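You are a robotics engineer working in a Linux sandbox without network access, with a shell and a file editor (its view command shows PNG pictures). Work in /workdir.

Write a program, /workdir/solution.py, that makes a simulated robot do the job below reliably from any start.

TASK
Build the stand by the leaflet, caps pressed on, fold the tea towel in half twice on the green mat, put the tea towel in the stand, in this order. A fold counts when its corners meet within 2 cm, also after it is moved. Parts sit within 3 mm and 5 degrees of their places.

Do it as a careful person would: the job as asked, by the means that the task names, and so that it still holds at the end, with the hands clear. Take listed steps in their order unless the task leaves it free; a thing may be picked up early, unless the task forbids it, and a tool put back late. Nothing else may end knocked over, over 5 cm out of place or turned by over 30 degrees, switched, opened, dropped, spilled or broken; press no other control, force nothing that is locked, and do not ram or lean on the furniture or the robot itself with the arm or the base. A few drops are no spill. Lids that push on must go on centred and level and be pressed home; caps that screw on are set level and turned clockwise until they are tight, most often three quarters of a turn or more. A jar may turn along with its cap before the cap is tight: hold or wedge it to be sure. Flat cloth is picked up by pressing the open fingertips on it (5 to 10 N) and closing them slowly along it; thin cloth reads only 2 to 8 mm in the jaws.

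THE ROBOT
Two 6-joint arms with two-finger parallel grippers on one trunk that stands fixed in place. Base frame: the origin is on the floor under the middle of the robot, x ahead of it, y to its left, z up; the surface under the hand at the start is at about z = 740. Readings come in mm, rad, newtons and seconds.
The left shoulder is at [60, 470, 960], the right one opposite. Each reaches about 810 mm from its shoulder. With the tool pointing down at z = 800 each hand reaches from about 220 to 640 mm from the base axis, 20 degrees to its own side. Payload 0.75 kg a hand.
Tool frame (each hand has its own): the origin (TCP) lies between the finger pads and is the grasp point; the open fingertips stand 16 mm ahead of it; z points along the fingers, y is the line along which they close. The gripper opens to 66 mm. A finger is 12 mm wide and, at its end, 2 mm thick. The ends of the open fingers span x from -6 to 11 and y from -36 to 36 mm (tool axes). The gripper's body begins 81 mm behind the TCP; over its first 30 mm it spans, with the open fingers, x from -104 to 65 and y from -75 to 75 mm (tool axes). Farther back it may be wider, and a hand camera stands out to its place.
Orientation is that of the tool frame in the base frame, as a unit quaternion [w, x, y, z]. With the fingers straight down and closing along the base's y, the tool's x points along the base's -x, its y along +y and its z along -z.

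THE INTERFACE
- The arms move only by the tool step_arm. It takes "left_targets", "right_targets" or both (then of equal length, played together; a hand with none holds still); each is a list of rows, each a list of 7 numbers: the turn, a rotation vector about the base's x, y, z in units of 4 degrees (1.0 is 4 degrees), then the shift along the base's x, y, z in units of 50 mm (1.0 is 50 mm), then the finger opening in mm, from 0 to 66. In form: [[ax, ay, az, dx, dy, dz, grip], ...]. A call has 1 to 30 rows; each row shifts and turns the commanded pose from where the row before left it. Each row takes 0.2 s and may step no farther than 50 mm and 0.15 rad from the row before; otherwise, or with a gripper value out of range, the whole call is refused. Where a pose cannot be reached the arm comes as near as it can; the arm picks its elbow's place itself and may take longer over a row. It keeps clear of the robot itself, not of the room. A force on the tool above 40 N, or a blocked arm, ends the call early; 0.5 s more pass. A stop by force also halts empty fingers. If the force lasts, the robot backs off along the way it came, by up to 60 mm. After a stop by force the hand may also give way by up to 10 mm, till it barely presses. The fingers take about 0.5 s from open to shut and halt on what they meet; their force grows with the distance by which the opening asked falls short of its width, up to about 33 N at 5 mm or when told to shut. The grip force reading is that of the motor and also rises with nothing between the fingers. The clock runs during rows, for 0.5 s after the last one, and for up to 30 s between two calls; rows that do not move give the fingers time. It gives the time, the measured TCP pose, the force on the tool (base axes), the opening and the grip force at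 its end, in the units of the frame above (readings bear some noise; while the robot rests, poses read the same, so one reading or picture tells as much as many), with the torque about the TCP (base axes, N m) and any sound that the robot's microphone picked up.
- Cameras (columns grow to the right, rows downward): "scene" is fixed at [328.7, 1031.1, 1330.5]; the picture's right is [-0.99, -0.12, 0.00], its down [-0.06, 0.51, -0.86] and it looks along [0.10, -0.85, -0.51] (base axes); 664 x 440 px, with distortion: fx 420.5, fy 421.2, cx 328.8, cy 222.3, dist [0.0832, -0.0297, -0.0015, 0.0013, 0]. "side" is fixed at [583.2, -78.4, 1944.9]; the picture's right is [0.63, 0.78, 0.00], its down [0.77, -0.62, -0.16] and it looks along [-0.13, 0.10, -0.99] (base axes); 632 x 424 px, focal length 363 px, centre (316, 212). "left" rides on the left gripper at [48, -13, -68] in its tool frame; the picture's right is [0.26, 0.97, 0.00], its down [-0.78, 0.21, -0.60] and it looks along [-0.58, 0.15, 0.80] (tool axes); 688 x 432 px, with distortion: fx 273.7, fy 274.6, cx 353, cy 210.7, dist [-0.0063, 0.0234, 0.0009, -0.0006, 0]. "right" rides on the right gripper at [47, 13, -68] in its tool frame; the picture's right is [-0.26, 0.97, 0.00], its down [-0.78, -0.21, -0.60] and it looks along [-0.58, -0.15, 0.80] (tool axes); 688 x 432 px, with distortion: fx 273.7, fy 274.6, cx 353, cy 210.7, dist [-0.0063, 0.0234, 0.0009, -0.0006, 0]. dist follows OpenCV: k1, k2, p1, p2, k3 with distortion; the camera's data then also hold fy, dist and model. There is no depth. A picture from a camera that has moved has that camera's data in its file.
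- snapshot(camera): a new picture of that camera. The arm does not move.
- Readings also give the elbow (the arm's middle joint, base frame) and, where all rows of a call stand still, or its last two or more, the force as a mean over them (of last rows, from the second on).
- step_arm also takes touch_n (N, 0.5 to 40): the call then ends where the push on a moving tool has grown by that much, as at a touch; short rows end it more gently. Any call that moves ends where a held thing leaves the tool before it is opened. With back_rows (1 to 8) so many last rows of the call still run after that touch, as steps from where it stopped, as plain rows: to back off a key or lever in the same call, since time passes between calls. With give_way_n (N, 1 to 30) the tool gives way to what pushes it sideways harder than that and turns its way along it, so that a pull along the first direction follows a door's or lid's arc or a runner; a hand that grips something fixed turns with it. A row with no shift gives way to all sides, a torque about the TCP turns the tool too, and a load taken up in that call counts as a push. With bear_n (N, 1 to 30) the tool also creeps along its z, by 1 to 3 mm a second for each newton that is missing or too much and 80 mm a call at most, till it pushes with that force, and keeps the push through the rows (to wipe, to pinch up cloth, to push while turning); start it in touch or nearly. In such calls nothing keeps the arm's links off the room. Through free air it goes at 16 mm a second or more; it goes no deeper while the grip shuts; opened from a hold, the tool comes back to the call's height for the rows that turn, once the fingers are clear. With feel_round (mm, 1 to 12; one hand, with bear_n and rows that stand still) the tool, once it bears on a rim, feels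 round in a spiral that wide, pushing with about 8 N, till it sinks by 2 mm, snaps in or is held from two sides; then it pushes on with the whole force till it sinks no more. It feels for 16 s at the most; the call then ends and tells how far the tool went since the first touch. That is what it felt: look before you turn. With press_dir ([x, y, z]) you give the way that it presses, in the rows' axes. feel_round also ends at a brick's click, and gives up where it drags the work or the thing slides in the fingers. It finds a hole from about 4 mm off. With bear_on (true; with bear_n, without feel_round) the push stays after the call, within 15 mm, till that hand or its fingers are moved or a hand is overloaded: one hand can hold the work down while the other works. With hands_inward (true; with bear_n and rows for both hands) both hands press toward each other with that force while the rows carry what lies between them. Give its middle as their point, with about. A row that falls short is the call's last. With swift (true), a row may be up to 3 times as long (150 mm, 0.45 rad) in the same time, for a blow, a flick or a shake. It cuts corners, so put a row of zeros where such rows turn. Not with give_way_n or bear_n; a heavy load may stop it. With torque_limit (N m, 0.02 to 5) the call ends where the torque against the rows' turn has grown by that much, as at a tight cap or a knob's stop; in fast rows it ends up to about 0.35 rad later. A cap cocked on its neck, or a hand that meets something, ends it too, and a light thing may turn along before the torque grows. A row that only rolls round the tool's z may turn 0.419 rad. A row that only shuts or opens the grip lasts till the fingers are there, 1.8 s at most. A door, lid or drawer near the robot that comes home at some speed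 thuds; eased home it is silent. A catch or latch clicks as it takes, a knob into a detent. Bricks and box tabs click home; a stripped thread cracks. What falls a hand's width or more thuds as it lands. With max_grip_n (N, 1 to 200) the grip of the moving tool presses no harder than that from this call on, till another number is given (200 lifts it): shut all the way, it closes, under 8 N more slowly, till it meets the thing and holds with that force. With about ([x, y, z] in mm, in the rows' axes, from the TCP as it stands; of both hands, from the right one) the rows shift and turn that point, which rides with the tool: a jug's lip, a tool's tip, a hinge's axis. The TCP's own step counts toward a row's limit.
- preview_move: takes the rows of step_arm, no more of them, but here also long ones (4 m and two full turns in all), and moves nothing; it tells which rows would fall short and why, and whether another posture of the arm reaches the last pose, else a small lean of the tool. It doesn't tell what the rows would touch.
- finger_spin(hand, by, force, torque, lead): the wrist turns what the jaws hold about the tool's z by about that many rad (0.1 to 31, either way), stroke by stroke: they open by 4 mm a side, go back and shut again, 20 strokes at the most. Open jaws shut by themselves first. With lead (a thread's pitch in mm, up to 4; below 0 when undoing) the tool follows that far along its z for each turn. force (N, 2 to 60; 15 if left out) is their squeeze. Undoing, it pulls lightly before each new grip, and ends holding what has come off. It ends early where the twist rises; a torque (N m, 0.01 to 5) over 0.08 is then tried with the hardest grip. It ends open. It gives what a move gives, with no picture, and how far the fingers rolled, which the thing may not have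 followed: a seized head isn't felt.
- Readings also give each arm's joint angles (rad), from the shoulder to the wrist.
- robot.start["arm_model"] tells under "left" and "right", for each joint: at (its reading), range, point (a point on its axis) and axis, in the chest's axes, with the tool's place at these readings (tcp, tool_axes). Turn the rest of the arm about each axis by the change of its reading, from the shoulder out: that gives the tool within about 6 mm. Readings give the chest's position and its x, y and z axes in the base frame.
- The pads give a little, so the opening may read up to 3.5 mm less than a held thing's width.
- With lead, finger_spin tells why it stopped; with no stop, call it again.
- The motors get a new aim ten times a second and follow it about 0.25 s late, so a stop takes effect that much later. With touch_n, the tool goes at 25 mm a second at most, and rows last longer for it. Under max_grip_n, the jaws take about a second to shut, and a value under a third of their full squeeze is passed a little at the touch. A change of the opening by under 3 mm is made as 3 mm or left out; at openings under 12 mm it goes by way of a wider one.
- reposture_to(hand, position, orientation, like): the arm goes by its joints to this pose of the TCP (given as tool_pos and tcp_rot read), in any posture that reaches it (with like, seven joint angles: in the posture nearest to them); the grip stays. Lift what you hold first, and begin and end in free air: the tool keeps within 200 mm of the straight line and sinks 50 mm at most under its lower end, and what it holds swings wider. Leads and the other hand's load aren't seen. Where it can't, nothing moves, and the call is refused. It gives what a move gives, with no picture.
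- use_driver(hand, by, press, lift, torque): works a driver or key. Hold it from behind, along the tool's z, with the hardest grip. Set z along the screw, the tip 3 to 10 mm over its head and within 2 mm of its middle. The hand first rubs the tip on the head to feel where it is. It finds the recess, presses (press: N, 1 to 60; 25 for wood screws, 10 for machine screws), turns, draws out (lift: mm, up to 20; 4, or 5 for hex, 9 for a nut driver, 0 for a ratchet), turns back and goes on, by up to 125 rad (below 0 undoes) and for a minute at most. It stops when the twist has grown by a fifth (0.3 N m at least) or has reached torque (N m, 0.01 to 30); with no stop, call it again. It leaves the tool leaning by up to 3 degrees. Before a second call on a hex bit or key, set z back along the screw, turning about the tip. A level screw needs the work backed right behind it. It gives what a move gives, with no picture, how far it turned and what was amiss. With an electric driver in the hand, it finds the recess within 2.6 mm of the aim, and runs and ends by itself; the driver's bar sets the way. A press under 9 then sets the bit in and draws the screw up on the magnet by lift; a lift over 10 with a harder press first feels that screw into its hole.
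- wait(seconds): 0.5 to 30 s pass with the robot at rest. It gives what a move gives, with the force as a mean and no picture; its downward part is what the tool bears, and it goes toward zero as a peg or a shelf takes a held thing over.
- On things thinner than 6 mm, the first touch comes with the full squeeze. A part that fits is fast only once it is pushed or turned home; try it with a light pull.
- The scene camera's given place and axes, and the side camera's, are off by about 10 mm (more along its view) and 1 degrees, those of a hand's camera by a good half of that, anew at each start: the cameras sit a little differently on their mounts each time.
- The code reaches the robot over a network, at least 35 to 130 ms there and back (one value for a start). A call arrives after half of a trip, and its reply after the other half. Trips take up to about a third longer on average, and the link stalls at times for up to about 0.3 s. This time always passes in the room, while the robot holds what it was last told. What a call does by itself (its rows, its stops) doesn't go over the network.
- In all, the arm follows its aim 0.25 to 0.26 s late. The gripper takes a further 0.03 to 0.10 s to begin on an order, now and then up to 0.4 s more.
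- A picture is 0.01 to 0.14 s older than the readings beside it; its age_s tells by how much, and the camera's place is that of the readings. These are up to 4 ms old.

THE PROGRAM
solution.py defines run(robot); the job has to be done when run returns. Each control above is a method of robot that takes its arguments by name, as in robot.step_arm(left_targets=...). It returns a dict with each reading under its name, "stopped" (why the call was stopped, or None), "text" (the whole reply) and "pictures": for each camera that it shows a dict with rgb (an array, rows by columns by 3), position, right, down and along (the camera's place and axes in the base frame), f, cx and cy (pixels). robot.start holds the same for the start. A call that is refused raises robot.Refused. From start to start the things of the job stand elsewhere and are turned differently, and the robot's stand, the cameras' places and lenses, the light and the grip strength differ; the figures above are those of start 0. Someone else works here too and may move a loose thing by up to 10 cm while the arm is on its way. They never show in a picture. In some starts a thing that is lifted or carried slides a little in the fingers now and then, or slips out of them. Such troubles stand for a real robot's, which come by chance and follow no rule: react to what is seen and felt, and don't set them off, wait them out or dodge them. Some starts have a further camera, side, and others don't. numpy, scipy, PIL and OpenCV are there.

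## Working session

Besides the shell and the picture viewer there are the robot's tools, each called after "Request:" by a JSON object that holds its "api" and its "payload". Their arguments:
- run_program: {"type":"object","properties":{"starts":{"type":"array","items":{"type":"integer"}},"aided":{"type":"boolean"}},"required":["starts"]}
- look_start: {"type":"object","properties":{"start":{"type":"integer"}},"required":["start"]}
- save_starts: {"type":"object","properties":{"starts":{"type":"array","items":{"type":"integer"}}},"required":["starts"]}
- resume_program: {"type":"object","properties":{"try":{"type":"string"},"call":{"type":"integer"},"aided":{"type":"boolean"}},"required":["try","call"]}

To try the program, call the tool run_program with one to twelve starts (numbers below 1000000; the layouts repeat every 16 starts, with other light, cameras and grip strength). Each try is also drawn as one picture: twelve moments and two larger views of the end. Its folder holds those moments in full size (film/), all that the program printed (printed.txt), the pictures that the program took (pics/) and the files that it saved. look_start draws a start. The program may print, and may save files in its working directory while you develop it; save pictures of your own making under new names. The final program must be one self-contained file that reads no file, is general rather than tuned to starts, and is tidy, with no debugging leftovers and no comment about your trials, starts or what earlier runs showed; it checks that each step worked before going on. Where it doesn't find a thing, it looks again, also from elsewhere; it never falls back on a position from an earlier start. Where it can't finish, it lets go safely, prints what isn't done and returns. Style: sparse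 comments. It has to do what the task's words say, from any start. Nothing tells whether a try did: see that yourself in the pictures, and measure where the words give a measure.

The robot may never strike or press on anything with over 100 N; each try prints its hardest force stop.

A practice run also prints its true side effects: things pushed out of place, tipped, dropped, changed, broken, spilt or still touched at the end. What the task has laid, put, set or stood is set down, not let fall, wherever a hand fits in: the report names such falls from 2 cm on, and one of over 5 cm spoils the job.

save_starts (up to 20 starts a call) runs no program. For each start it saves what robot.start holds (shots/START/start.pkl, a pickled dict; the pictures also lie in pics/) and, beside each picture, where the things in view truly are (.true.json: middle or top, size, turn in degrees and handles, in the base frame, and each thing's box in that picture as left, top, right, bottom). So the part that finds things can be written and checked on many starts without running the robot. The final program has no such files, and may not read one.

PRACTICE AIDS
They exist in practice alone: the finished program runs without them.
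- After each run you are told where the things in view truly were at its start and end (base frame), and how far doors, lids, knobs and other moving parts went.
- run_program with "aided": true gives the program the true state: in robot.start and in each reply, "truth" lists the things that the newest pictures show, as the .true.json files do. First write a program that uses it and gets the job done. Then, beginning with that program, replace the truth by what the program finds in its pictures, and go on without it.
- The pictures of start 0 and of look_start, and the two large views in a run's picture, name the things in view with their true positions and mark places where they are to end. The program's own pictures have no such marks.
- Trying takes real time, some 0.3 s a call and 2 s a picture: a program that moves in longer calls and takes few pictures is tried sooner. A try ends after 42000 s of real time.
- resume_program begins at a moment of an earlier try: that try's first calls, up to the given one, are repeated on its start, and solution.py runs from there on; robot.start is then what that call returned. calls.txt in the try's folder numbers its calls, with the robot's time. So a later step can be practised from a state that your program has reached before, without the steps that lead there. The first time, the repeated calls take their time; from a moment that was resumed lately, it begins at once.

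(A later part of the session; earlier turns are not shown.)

```bash
cd /workdir && wc -l src/*.py && ls runs 2>/dev/null | tail -20; ls
```

```text
   116 src/a_geom.py
   316 src/b_arm.py
   222 src/c_shot.py
   129 src/d_fit.py
   425 src/e_find.py
   139 src/f_hand.py
   577 src/g_build.py
   502 src/h_towel.py
    43 src/i_run.py
  2469 total
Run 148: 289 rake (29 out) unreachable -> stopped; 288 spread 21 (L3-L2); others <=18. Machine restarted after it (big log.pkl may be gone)
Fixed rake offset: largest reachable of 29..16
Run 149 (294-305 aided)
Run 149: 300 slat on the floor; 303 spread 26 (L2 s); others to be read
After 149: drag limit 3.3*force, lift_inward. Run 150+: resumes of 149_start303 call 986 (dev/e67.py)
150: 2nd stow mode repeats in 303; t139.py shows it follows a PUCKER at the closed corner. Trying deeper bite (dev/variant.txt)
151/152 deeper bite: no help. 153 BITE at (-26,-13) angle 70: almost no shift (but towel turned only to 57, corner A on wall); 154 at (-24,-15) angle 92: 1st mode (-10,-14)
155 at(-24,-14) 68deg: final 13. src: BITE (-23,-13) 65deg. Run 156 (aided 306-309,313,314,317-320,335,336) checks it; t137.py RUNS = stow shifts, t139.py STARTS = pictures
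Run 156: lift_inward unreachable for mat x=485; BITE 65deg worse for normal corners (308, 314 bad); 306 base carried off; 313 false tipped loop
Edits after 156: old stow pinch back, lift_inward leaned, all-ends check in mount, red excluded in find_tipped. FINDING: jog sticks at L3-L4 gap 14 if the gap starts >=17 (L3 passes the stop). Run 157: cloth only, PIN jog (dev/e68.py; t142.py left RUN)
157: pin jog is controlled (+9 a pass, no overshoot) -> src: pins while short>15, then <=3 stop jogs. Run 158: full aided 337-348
157_start23
157_start26
157_start28
157_start3
157_start31
157_start4
157_start6
157_start9
158_start337
158_start338
158_start339
158_start340
158_start341
158_start342
158_start343
158_start344
158_start345
158_start347
158_start348
158_start352
dev
pics
runs
shots
solution.py
src
start0
view
```

```bash
cd /workdir && cat src/h_towel.py
```

```text
# ---------------------------------------------------------------- the towel

PINCH, PINCH_AHEAD, PINCH_ASIDE = 48.0, 18.0, 12.0
SCOOP, SCOOPED_HEM, JOG_INSET, LAYER = 64.0, 58.0, 22.0, 0.9
# Stops of the held far edge: x from where it is to end, height, pitch and roll.
LAY_OUT = (120, 238, 35, 0), (65, 208, 30, 0), (0, 183, 22, 0), (-75, 158, 12, 0), (-141, 140, 5, 0)
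# Stops of the held closed corner: its place in the stand's frame and the share of its turn.
STOW = (-10, 110, 82, 0), (-17, 25, 80, 0.2), (-6, -52, 72, 0.55), (30, -76, 58, 0.85), (62, -76, 44, 1), (82, -70, 34, 1)
STAND_BOX = [list(itertools.product(np.linspace(-146, 146, 9), (-116, 116), (-12, 0)))]
BUILT_BOX = [list(itertools.product(np.linspace(-146, 146, 9), (-116, 116), (-12, WOOD_TOP)))]
HALF_WIDTH = 68.0


def over(arm, point, heading, pitch=0.0, roll=0.0):
    """The fingertips at point, the hand leaning as far as its reach asks for."""
    point = np.asarray(point, float)
    pose = frame(point, spin(toward(heading) * roll)) @ tip_pose(np.zeros(3), heading, pitch)
    return leaned(arm, pose, point, 0.12)


def best_pitched(arm, path):
    """path(pitch) at the least pitch that leaves the joints room."""
    options = map(path, sorted(rad(np.arange(-20, 41, 2.5)), key=abs))
    return max(options, key=lambda poses: min(0.1, *map(arm.margin, poses)))


def tips(arm):
    return apply(arm.pose, TIP * UP)


class Folder(Builder):
    """Folds the towel and lays it in the stand."""

    def cloth(self, shots):
        box = BUILT_BOX if self.built else STAND_BOX
        return ClothView([shot.without(box, self.stand) for shot in shots], self.mat)

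    def look_over_mat(self):
        shots = []
        for arm in self.arms:
            spots = [np.array([x, self.mat[1, 3] + arm.side * 160, CLOTH]) for x in (310, 460, 600)]
            shots += [self.look(arm, spot, 0, 340, 12, 8, 'towel') for spot in spots]
            self.rest(arm)
        return self.cloth(shots)

    def lane(self):
        """The y at which the open towel lies on the mat, clear of the stand."""
        clear = max(apply(self.stand, STAND_BOX[0])[:, 1].max() + 222, apply(self.stand, [-DOWEL_X, DOWEL_Y, 0])[1] + 262)
        return np.clip(clear, self.mat[1, 3] + np.clip(-self.mat[1, 3], -15, 15), self.mat[1, 3] + 30)

    def square_towel(self, ahead):
        """Slides the open towel until it lies square, so far ahead of the mat's middle; returns its pose."""
        for attempt in range(3):
            towel, share = self.look_over_mat().whole(TOWEL)
            home = frame([self.mat[0, 3] + ahead, self.lane(), CLOTH])
            say('TOWEL', towel[:3, 3], float(deg(bearing(towel[:, 0]))), float(share), 'home', home[:3, 3]); peek(self, 'towel')  #dev
            if share < 0.4:
                raise Trouble('the towel does not lie open')
            spots = {arm: np.array([np.clip((home - towel)[0, 3], -60, 45), arm.side * 145, 0]) for arm in self.arms}
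            if attempt == 2 or max(norm(apply(home, spot) - apply(towel, spot)) for spot in spots.values()) < 16:
                return towel
            self.slide([towel, shifted(towel, max(22 - self.gap_to_base(towel), 0) * self.stand[:3, 1]), home], spots)

    def gap_to_base(self, towel):
        return apply(inverse(self.stand) @ towel, [[x, -TOWEL[1], 0] for x in (-TOWEL[0], TOWEL[0])])[:, 1].min() - 113

    def hold_down(self, arm, pose):
        self.travel(arm, raised(pose, 70), raised(pose, 21), height=CLOTH + 80, opening=8)
        self.move(arm, pose, speed=30)
        self.move_together({arm: [pose] * 3}, speed=0, push={arm: -8 * UP})

    def clear_base(self):
        """Parks the price board. A towel that reaches onto the base may cling to it, and is held down meanwhile."""
        self.survey_stand()
        clings = (np.abs(apply(inverse(self.free_towel()) @ self.stand, [0, 113, 0])[:2]) < TOWEL + 3).all()
        if clings:
            spot = at_height(apply(self.stand, [0, 225, 0]), CLOTH)
            heading = self.left.natural_heading(spot)
            spot -= max(norm((spot - self.left.shoulder)[:2]) - 680, 0) * toward(heading)
            self.hold_down(self.left, over(self.left, spot, heading, rad(10)))
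        self.park_board(24 if clings else 2)
        peek(self, 'parked')  #dev
        self.move(self.left, raised(self.left.pose, 15), speed=60)
        self.free_hands()

    def free_towel(self):
        """Frees the far corners; returns the towel's pose."""
        for _ in range(3):
            view = self.look_over_mat()
            towel, _ = view.whole(TOWEL)
            peek(self, 'towel')  #dev
            if not any(self.free_corner(arm, view, towel) for arm in self.arms):
                return towel
        raise Trouble('a corner of the towel is caught')

    def free_corner(self, arm, view, towel):
        """Pulls the far corner on the arm's side out from under the leaflet or the tray; returns whether it had to."""
        corner = towel @ frame([TOWEL[0], arm.side * TOWEL[1], 0])
        beyond, beside = view.covered(corner, arm.side)
        say('   covered', arm.side, beyond, beside)  #dev
        if beside < 22:
            return False
        if beyond > beside:
            self.pry(arm, corner @ frame([-30, -arm.side * 20, 0]))
        x, way = (-60, [-40, 0, 0]) if beyond > beside else (70, [0, -arm.side * 75, 0])
        self.slide([towel, towel, towel @ frame(way)], {hand: np.array([x, hand.side * 160, 0]) for hand in self.arms}, 6)
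        return True

    def pry(self, arm, spot):
        """Spreads the fingers: one draws the cloth at spot back along its x, the other keeps what is beyond from following."""
        point, out, widths = spot[:3, 3], spot[:3, 0], np.linspace(12, OPEN, 15)
        upright = tip_pose(np.zeros(3), handy(arm, point, bearing(spot[:, 1])))
        pose = leaned(arm, frame(point, spin(-rad(12) * spot[:3, 1])) @ upright, point, 0.2)
        apart, push = pose[:3, 1] * np.sign(pose[:3, 1] @ out), {arm: -6 * UP}
        poses = [shifted(pose, width / 2 * apart - max(width - 34, 0) * out) for width in widths]
        self.travel(arm, shifted(poses[0], -100 * pose[:3, 2]), raised(poses[0], 14), opening=widths[0])
        self.settle(arm, within=2)
        self.move(arm, poses[0], speed=30)
        self.move_together({arm: poses[:1] * 2}, speed=0, push=push)
        say('PRY', tips(arm) - apply(arm.goal, TIP * UP), float(deg(np.arccos(-pose[2, 2])))); self.shoot(arm, 'pry')  #dev
        self.move_together({arm: poses[1:]}, speed=0, grips={arm: OPEN}, push=push)
        say('PRY', tips(arm) - apply(arm.goal, TIP * UP)); self.shoot(arm, 'pry')  #dev
        self.move(arm, shifted(arm.pose, -20 * pose[:3, 2]), shifted(poses[-1], -100 * pose[:3, 2]), speed=80)
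        self.rest(arm)

    def pinch_corner(self, arm, towel):
        """Pinches up the far corner on the arm's side; returns the hand's pitch and how far the corner is ahead of it."""
        guess = towel @ frame([TOWEL[0], arm.side * TOWEL[1], 0])
        for distance, reach in ((210, 40), (280, 70)):
            shot = self.look(arm, apply(guess, [-25, -arm.side * 25, 0]), 0, distance, 13, 12, 'corner')
            corner, share = self.cloth([shot]).corner(guess, arm.side, (50, 50), reach)
            say('CORNER', arm.name, corner[:3, 3], float(deg(bearing(corner[:, 0]))), float(share))  #dev
            if share > 0.6:
                break
        if share < 0.4:
            raise Trouble('a corner of the towel is not where it was')
        heading, inward = bearing(corner[:, 0]), -arm.side * corner[:3, 1]
        end = apply(corner, [-PINCH_AHEAD, 0, 0]) + (PINCH_ASIDE + PINCH) * inward
        pitch = least_pitch(arm, end - 8 * corner[:3, 0], heading)
        end -= 10 * pitch * corner[:3, 0]
        start = end - (PINCH / 2 - 1) * inward
        self.travel(arm, tip_pose(start + 70 * UP, heading, pitch), tip_pose(start + 9 * UP, heading, pitch), opening=PINCH)
        self.settle(arm, within=2)
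        self.move(arm, tip_pose(start - 6 * UP, heading, pitch), speed=30)
        self.move_together({arm: [tip_pose(end - 6 * UP, heading, pitch)]}, speed=12, pressing=True, grips={arm: 0})
        self.jaws(arm, 0, 2)
        say('PINCH', arm.name, float(deg(pitch)), arm.opening, arm.force, (arm.pose - arm.goal)[:3, 3])  #dev
        self.move(arm, tip_pose(end + 14 * UP, heading, pitch), speed=60)
        if arm.opening < 1:
            raise Trouble(f'the {arm.name} hand missed the towel')
        return pitch, (corner[:3, 3] - end) @ towel[:3, 0] - 2 * pitch

    def fold_lengthwise(self):
        """Lifts the towel by its far corners, lays half of it toward the robot and the other half back over it."""
        towel = self.square_towel(-42)
        holds = {arm: self.pinch_corner(arm, towel) for arm in self.arms}
        span, length = norm((self.left.goal - self.right.goal)[:2, 3]), 2 * TOWEL[0] - PINCH_AHEAD
        edge = frame([np.clip(460, *self.mat[0, 3] + [-5, 25]), self.lane() - 10, CLOTH])

        def both(*stops):
            return {arm: [over(arm, apply(edge, [x - ahead, arm.side * span / 2, height]), bearing(edge[:, 0]),
                               min(pitch + rad(lean), rad(38)), arm.side * rad(roll)) for x, height, lean, roll in stops]
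                    for arm, (pitch, ahead) in holds.items()}

        lift = both((135, length, 35, 0))
        self.move_together({arm: [shifted(arm.goal, [-40, 0, 120])] + lift[arm] for arm in self.arms}, speed=120)
        for _ in range(8):
            span += 8
            self.move_together(both((135, length, 35, 0)))
            reached = (tips(self.left) - tips(self.right))[1]
            if span - reached > 4:
                break
        span = reached
        say('span', span, self.left.opening, self.right.opening); peek(self, 'hang')  #dev
        self.move_together(both(*LAY_OUT), speed=80)
        edge = shifted(edge, [-8, 10, 0])
        stops = (-125, 105, 10, 0), (-90, 75, 25, 0), (-40, 44, 35, 0)
        corners, seen = apply(edge, [[-26, TOWEL[1], 0], [-26, -TOWEL[1], 0]]), [False, False]
        for look in range(4):
            self.move_together(both(*stops), speed=80)
            for k, arm in enumerate(self.arms):
                corner, share = self.cloth([self.shoot(arm, 'edge')]).corner(frame(corners[k], edge[:3, :3]), arm.side, (16, 30), 14 if seen[k] else 45, 6)
                seen[k] |= share > 0.45
                corners[k] = corner[:3, 3] if share > 0.45 else corners[k] + (0 if seen[k] else 4 * look) * edge[:3, 0]
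            c = peek(self, 'edge'); say('FAR edge', corners[:, :2].ravel(), seen, *([] if c is None else ['lower', (corners - c[[0, 1]])[:, :2].ravel()]))  #dev
            edge = frame(corners.mean(0), rz(bearing(corners[0] - corners[1]) - np.pi / 2))
            if look and all(seen):
                break
            stops = (-10, 28, 28, 0),
        self.strip = edge @ frame([-HALF_WIDTH, 0, 0])
        edge = edge @ frame([2, 1, 0])
        self.move_together(both((0, 24, 5, 15), (1, 8, 0, 7.5)), speed=60)
        self.move_together(both((1, -2, 0, 0)), speed=30)
        span += 64
        self.move_together(both((1, -2, 0, 0)), speed=20, pressing=True, grips=dict.fromkeys(self.arms, PINCH))
        say('released', edge[:2, 3], float(deg(bearing(edge[:, 0]))), *[(arm.pose - arm.goal)[:3, 3] for arm in self.arms])  #dev
        self.move_together({arm: [raised(arm.pose, 15), leaned(arm, raised(arm.goal, 130))] for arm in self.arms}, speed=80)
        peek(self, 'laid1')  #dev
        self.free_hands()

    def slide(self, stops, spots, force=4.0):
        """Presses the fingertips on spots of the towel, {arm: spot}, and takes it, taut, through three level poses."""
        start, between, end = stops

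        def poses(height, stretch, *places):
            return {arm: [over(arm, apply(place, spot + [0, arm.side * stretch, height]), 0) for place in places]
                    for arm, spot in spots.items()}

        for arm in spots:
            self.travel(arm, *poses(45, 0, start)[arm], *poses(14, 0, start)[arm], opening=0)
        self.move_together(poses(2, 0, start), speed=30)
        self.move_together(poses(2, 7, start, *[blend(between, end, share) for share in np.linspace(0, 1, 5)]),
                           speed=50, push=dict.fromkeys(spots, -force * UP))
        say('   slide', *[tips(arm) - apply(end, spot) for arm, spot in spots.items()], float(norm(tips(self.left) - tips(self.right))))  #dev
        for arm in spots:
            arm.goal = arm.pose
        self.move_together({arm: [raised(arm.pose, 15), leaned(arm, raised(arm.pose, 70))] for arm in spots}, speed=80)
        for arm in spots:
            arm.grip = OPEN
            self.rest(arm)

    def measure_end(self, arm, guess, half=HALF_WIDTH):
        """The end of the folded towel near guess, with x pointing out of it, and half its width."""
        for _ in range(2):
            spot = apply(guess, [-15, 0, 0])
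            view = self.cloth([self.look(arm, spot, arm.natural_heading(spot), 280, 14, 12, 'end')])
            found = [view.corner(guess @ frame([0, side * half, 0]), side, (45, 45), 45, 18) for side in (1, -1)]
            (first, second), share = (corner[:3, 3] for corner, _ in found), min(share for _, share in found)
            say('END', arm.name, first, second, float(norm(first - second)), float(deg(bearing(first - second))) - 90, float(share)); peek(self, 'end')  #dev
            if share > 0.5 and abs(norm(first - second) / 2 - half) < 12:
                return frame((first + second) / 2, rz(bearing(first - second) - np.pi / 2)), norm(first - second) / 2
            guess = frame((first + second) / 2, guess[:3, :3])
        raise Trouble('an end of the towel is not where it was')

    def scoop(self, arm, edge):
        """Gathers both layers at an edge, whose x points into the cloth; returns whether the jaws hold them.

        One finger pins them while the other pushes them up into a ridge; the jaws shut on that just off the mat.
        """
        inward, pin, widths = edge[:3, 0], apply(edge, [SCOOP - 6, 0, 0]), np.linspace(SCOOP, 28, 14)
        heading = handy(arm, pin, bearing(edge[:, 1]))
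        pitch, push = max(least_pitch(arm, spot, heading) for spot in (pin, edge[:3, 3])), {arm: -10 * UP}
        poses = [frame(pin, spin(np.cross(inward, UP) * rad(3.2 - 2.4 * width / SCOOP))) @ tip_pose(-width / 2 * inward, heading, pitch)
                 for width in widths]
        self.travel(arm, raised(poses[0], 50), raised(poses[0], 14), opening=SCOOP)
        self.settle(arm, within=2)
        self.move(arm, poses[0], speed=30)
        self.move_together({arm: poses[:1] * 3}, speed=0, push=push)
        say('PRESSED', tips(arm) - apply(arm.goal, TIP * UP), 'tilt', float(deg(arm.pose[2, 1]) * np.sign(arm.pose[:3, 1] @ inward)))  #dev
        self.move_together({arm: poses[1:]}, speed=0, grips={arm: widths[-1]}, push=push)
        for height in (6, 9, 11):
            # The ridge's top can wedge at the upper end of the pads.
< truncated 5 characters >       self.move_together({arm: [tip_pose(pin - 9 * inward + height * UP, heading, pitch)] * 4}, speed=0, grips={arm: 18})
            self.move_together({arm: [shifted(arm.goal, step * inward) for step in np.linspace(1.5, 9, 6)]}, speed=0, grips={arm: 0})
            width = self.jaws(arm, 0, 2)
            say('SCOOP', float(height), np.r_[arm.opening, arm.force, tips(arm) - apply(arm.goal, TIP * UP)]); peek(self, 'scooped')  #dev
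            if width < 6:
                break
        self.move(arm, raised(arm.goal, 10), speed=60)
        if 2.2 < arm.opening < 8:
            return True
        self.move_together({arm: [raised(pose, 8) for pose in poses[::-1]]}, speed=0, grips={arm: SCOOP})
        return False

    def fold_across(self):
        """The right hand lays the right end on the left one, which the left hand looks at and evens out meanwhile."""
        arm = self.right
        near, half = self.measure_end(arm, self.strip @ frame([0, -TOWEL[1], 0], rz(-np.pi / 2)))
        near = near @ HALF_TURN
        if not any(self.scoop(arm, near @ frame([deeper, -8, 0])) for deeper in (0, 5, 10)):
            raise Trouble('the right hand missed the towel')
        far = near @ frame([275, 0, 0])

        def path(*stops):
            """Each stop: where the held end is from the far one, its height and the hand's roll."""
            return [over(arm, apply(far, [x - SCOOPED_HEM, -11, height]), bearing(far[:, 0]) - np.pi / 2, 0, rad(roll))
                    for x, height, roll in stops]

        self.move(arm, *path((-225, 60, 0), (-265, 110, 0), (-235, 120, 0), (-180, 140, 0), (-130, 120, 10)), speed=80)
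        far, half = self.measure_end(self.left, far)
        with contextlib.suppress(Trouble):
            corner, short, _ = self.measure_layers(self.left, far @ frame([0, -half, 0], rz(-np.pi / 2)))
            if short > 3:
                self.jog(self.left, corner, short + 5, 2)
                far, half = self.measure_end(self.left, far)
        say('FAR', apply(inverse(near), far[:3, 3]), float(deg(bearing(far[:, 0]) - bearing(near[:, 0]))), arm.opening)  #dev
        self.rest(self.left)
        self.move(arm, *path((-60, 80, 0), (-25, 45, 0), (-6, 24, 0), (0, 14, 0)), speed=60)
        self.settle(arm, within=2, tries=3)
        peek(self, 'low')  #dev
        self.move(arm, *path((0, 9, 0)), speed=30)
        rise = OPEN / 2 * abs(arm.goal[2, 1])
        self.move_together({arm: [raised(arm.goal, rise)]}, speed=4, grips={arm: OPEN})
        self.jaws(arm, OPEN, 2)
        peek(self, 'opened')  #dev
        self.move(arm, shifted(arm.pose, -15 * arm.pose[:3, 2]), leaned(arm, shifted(arm.goal, -70 * arm.goal[:3, 2])), speed=60)
        peek(self, 'left')  #dev
        self.folded = far @ frame([-FOLDED[1], 0, 0], rz(-np.pi / 2))

    def smooth(self):
        """The right hand holds the fold down while the left one strokes the hem flat."""
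        far = self.folded @ frame([0, FOLDED[1], 0], ACROSS)
        heading = bearing(far[:, 0])
        pin = over(self.right, apply(far, [-162, 0, 5.7]), heading - np.pi / 2, 0, rad(30))
        self.hold_down(self.right, pin)
        for y, start, height in (0, -100, 10), (-20, -85, 7), (20, -85, 7):
            poses = [tip_pose(apply(far, [x, y, z]), heading + np.pi, rad(35))
                     for x, z in ((-20, 60), (start, 55), (start, height + 4), (start + 15, height), (-8, height), (-8, 55))]
            self.move(self.left, *poses[:3])
            self.settle(self.left, within=2, tries=3)
            self.move(self.left, *poses[3:5], speed=40)
            say('STROKE', tips(self.left) - apply(self.left.goal, TIP * UP), tips(self.right) - apply(self.right.goal, TIP * UP))  #dev
            self.move(self.left, poses[5])
            peek(self, 'combed')  #dev
        self.move(self.left, shifted(self.left.goal, [0, 80, 60]))
        self.move(self.right, raised(self.right.pose, 15), raised(pin, 66), speed=60)
        peek(self, 'done')  #dev
        self.rest(self.right)

    def match_corners(self):
        self.even_out(self.left)
        peek(self, 'jogged')  #dev
        self.rest(self.left)

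    def measure_layers(self, arm, corner):
        """The open corner of the layers, and how far the top one stops short of it along its y and its x."""
        shots = [self.look(arm, apply(corner, [-15, -10, 0]), bearing(corner[:, 0]), 190, 16, 4, 'open')]
        view = StandView(shots, self.mat, self.stand) if corner[2, 3] > BASE else self.cloth(shots)
        found, share = view.corner(corner, 1, (50, 30), 40)
        corner = frame(found[:3, 3], corner[:3, :3])
        end, short = view.shortfall(corner)
        ledge = view.ledge(corner @ frame([0, end - min(short, 45), 0]))
        say('OPEN', arm.name, corner[:2, 3], float(deg(bearing(corner[:, 0]))), float(share), end, 'ledge', float(ledge), 'short', float(short)); peek(self, 'jog')  #dev
        if share < 0.35 or not -9 < short < 45:
            raise Trouble('the layers of the towel do not lie on each other')
        return corner @ frame([0, end, 0]), short, ledge

    def even_out(self, arm):
        """Brings the folded towel's top layer up to the edges of those under it."""
        corner, short, ledge = self.measure_layers(arm, self.folded @ frame([*FOLDED, 0]))
        stowed = corner[2, 3] > BASE

        def room():
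            x, y, _ = apply(inverse(self.stand), corner[:3, 3]) * stowed
            return {'end': x > -99, 'side': y < 76}

        for allowed in (10.5, 12.5):
            if ledge > allowed and room()['side']:
                self.jog(arm, corner @ frame([0, -short - 2 * JOG_INSET, 0], rz(-np.pi / 2)), ledge + 4, 4)
                corner, short, ledge = self.measure_layers(arm, corner)
        for _ in range(4):
            # Where much of the lower layers is bare they would buckle against the stop, so it stands on them.
            if short > 15:
                self.jog(arm, corner @ frame([0, 7 - short, 2]), 14, 1.3)
                corner, short, ledge = self.measure_layers(arm, corner)
        for allowed in (5, 7.5, 11.5):
            if short > allowed and room()['end']:
                self.jog(arm, corner, min(short, 15) + (9 if stowed else 7), 4)
                if stowed:
                    peek(self, 'uncombed')  #dev
                    self.comb(arm, corner)
                corner, short, ledge = self.measure_layers(arm, corner)
        if short > (16 if room()['end'] else 10) or ledge > 17:
            raise Trouble('the corners of the towel do not meet')

    def drag(self, arm, poses, force, speed, **options):
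        """Slides the pressing hand along poses, and then on by as much as friction has held it back."""
        push = {arm: -force * UP}
        self.move_together({arm: poses}, speed, push=push, **options)
        for _ in range(2):
            short = at_height((poses[-1] - arm.pose)[:3, 3], 0)
            say('   drag', short)  #dev
            if 3 < norm(short) < 3.3 * force:
                self.move_together({arm: [shifted(arm.goal, 0.8 * short)]}, 30, push=push, **options)

    def jog(self, arm, corner, travel, layers):
        """Next to a corner, one finger stands beyond it along its y as a stop, and the other rubs the top layer toward that."""
        stop, heading = apply(corner, [-JOG_INSET, 4, -1]), bearing(corner[:, 0])
        widths = np.linspace(10 + travel, 10, 9)
        poses = best_pitched(arm, lambda pitch: [frame(stop, spin(-corner[:3, 0] * layers * LAYER / (width + 2)))
                                                 @ tip_pose(-width / 2 * corner[:3, 1], heading, pitch) for width in widths])
        if min(map(arm.margin, poses)) < 0:
            return
        self.travel(arm, raised(poses[0], 60), raised(poses[0], 20), opening=widths[0])
        self.settle(arm, within=1.5)
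        self.move(arm, poses[0], speed=30)
        self.move_together({arm: poses[:1] * 3}, speed=0, push={arm: -8 * UP})
        self.drag(arm, poses[1:] + poses[-1:], 8, 0, grips={arm: widths[-1]})
        say('JOG', tips(arm) - apply(poses[-1], TIP * UP), float(deg(np.arcsin(-poses[0][2, 0]))), arm.opening); self.shoot(arm, 'jog')  #dev
        arm.goal = arm.pose
        self.move_together({arm: [raised(arm.pose, 15), raised(arm.pose, 60)]}, speed=40, grips={arm: 30})

    def comb(self, arm, corner):
        """Strokes over hems that a jog has bent up at a corner in the stand, and presses them flat."""
        inset = max(10, apply(inverse(self.stand), corner[:3, 3])[1] - 70)
        points = apply(corner, [[-inset, y, z] for y, z in ((-50, 60), (-50, 16), (-5, 16), (-5, 6))])
        poses = best_pitched(arm, lambda pitch: [tip_pose(point, bearing(corner[:, 0]), pitch) for point in points])
        self.jaws(arm, 0)
        self.move(arm, *poses[:2], speed=80)
        self.settle(arm, within=2, tries=3)
        self.move(arm, *poses[2:], speed=40)
        self.move_together({arm: poses[-1:] * 3}, speed=0, push={arm: -5 * UP})
        say('COMB', tips(arm) - apply(poses[-1], TIP * UP), arm.force); self.shoot(arm, 'comb')  #dev
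        self.move(arm, raised(arm.pose, 15), raised(arm.pose, 60), speed=60)
        arm.grip = OPEN

    def find_folded(self):
        """Brings the folded towel's pose up to date: x points to its open side and y to its open end."""
        shots = [self.look(self.right, self.folded[:3, 3] + [x, 0, 0], 0.3, 340, 12, 8, 'folded') for x in (-70, 70)]
        pose, share = self.cloth(shots).whole(FOLDED, bearing(self.folded[:, 0]))
        say('FOLDED', pose[:3, 3], float(deg(bearing(pose[:, 0]))), float(share), 'moved', (inverse(self.folded) @ pose)[:2, 3])  #dev
        if share < 0.4:
            raise Trouble('the folded towel was not found')
        self.folded = pose

    def steer(self, arm, spot, end):
        """Presses the open fingertips on a spot of the folded towel and takes it to another level pose."""
        start = self.folded
        turn = wrap(bearing(end[:, 0]) - bearing(start[:, 0]))
        heading = arm.natural_heading(apply(start, spot)) - 0.2
        stops = [(apply(blend(start, end, share), spot), heading + 1.12 * share * turn) for share in np.linspace(0, 1, 5)]
        pitch = max(rad(10), *(least_pitch(arm, *stop) for stop in stops))
        poses = [tip_pose(*stop, pitch) for stop in stops]
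        self.travel(arm, raised(poses[0], 70), raised(poses[0], 16), opening=OPEN)
        self.move(arm, poses[0], speed=30)
        self.move_together({arm: poses[:1] * 2}, speed=0, push={arm: -12 * UP})
        self.folded = end
        self.drag(arm, poses[1:], 12, 60)
        arm.goal = arm.pose
        self.move(arm, raised(arm.pose, 15), leaned(arm, raised(arm.pose, 120)), speed=80)

    def take_closed_corner(self, arm, bite):
        """Sweeps the corner where both folds meet together from its two sides, and lifts it if the jaws hold it."""
        corner = self.folded @ frame([*-FOLDED, 0]) @ HALF_TURN
        shot = self.look(arm, apply(corner, [-25, -25, 0]), bearing(corner[:, 0]) + 0.8, 230, 13, 12, 'closed')
        corner, share = self.cloth([shot]).corner(corner, 1, (90, 70), 40, 18)
        say('CLOSED', corner[:3, 3], float(deg(bearing(-corner[:, 0]))), float(share), 'moved', apply(inverse(self.folded), corner[:3, 3])[:2] + FOLDED)  #dev
        if share < 0.35:
            raise Trouble('the closed corner of the towel is not where it was')
        corner = corner @ frame(axes=rz(np.pi / 4))
        pose, push = tip_pose(apply(corner, [-bite, 0, 0]), bearing(corner[:, 0])), {arm: -8 * UP}
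        self.travel(arm, raised(pose, 50), raised(pose, 18), opening=OPEN)
        self.settle(arm, within=1.5)
        self.move(arm, raised(pose, 2), speed=30)
        self.move_together({arm: [pose] * 3}, speed=0, push=push)
        self.move_together({arm: [pose] * 27}, speed=0, grips={arm: 0}, push=push)
        self.jaws(arm, 0, 2)
        say('SCOOP3', np.r_[arm.opening, arm.force, tips(arm) - apply(arm.goal, TIP * UP)]); peek(self, 'stow')  #dev
        self.move(arm, raised(pose, 15), speed=60)
        if arm.opening < 1:
            self.let_go(arm, OPEN)
            return False
        self.move(arm, shifted(pose, 11 * corner[:3, 0] + 80 * UP), speed=60)
        return True

    def stow(self):
        """Draws the towel by its closed corner over the left wall and round into the far right corner of the stand."""
        self.measure_stand()
        arm, ahead = self.right, bearing(self.stand[:, 0])
        way = np.pi / 2 + 0.7 * max(ahead, 0)
        self.find_folded()
        self.steer(arm, [-20, -35, 4], frame(at_height(apply(self.stand, [3, DOWEL_Y, 0]) + 190 * toward(way), CLOTH), rz(way - rad(55))))
        peek(self, 'steered')  #dev
        if not any(self.take_closed_corner(arm, bite) for bite in (21, 25, 18, 29)):
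            raise Trouble('the right hand missed the towel')
        first = heading_of(arm.goal)
        turn = wrap(ahead - np.pi / 4 - first)
        for *stop, share in STOW:
            self.move(arm, tip_pose(apply(self.stand, stop), first + share * turn, rad(5)), speed=60)
        self.move_together({arm: [raised(arm.goal, 1)] * 8}, speed=0, grips={arm: 50})
        self.move(arm, raised(arm.goal, 110), speed=80)
        peek(self, 'stowed')  #dev

    def find_stowed(self):
        """Brings the pose of the towel in the stand up to date; returns its corners there, the open one first."""
        ahead = bearing(self.stand[:, 0])
        shots = [self.look(self.right, self.stand[:3, 3], ahead + turn, 330, 16, 8, 'stowed') for turn in (1.3, -0.2)]
        self.folded, share = StandView(shots, self.mat, self.stand).whole(FOLDED, ahead + np.pi / 2)
        corners = apply(inverse(self.stand) @ self.folded, [[*FOLDED * signs, 0] for signs in itertools.product((1, -1), repeat=2)])
        say('INSIDE', (inverse(self.stand) @ self.folded)[:2, 3], float(deg(bearing(self.folded[:, 0]))), float(deg(bearing((inverse(self.stand) @ self.folded)[:, 0]))), float(share), corners[:, :2].ravel().round()); peek(self, 'tidy')  #dev
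        if share < 0.3:
            raise Trouble('the towel does not lie in the stand')
        return corners[:, :2]

    def tidy(self):
        """Slides the towel clear of the walls, with room for the fingers at its open end."""
        for attempt in range(4):
            corners = self.find_stowed()
            if (np.abs(corners - [17, 0]) < np.array([110, 87]) + 6 * attempt).all():
                return
            spot = np.clip(apply(inverse(self.stand) @ self.folded, [-15, -25, 4]), [-40, -28, 0], [40, 28, 9])
            self.steer(self.right, apply(inverse(self.folded) @ self.stand, spot), self.stand @ frame([14, -8, 1], rz(rad(90))))
        raise Trouble('the towel does not lie clear of the walls')

    def match_again(self):
        """The drag has shifted the layers."""
        self.tidy()
        self.even_out(self.right)
        peek(self, 'rejogged')  #dev
        self.rest(self.right)
```

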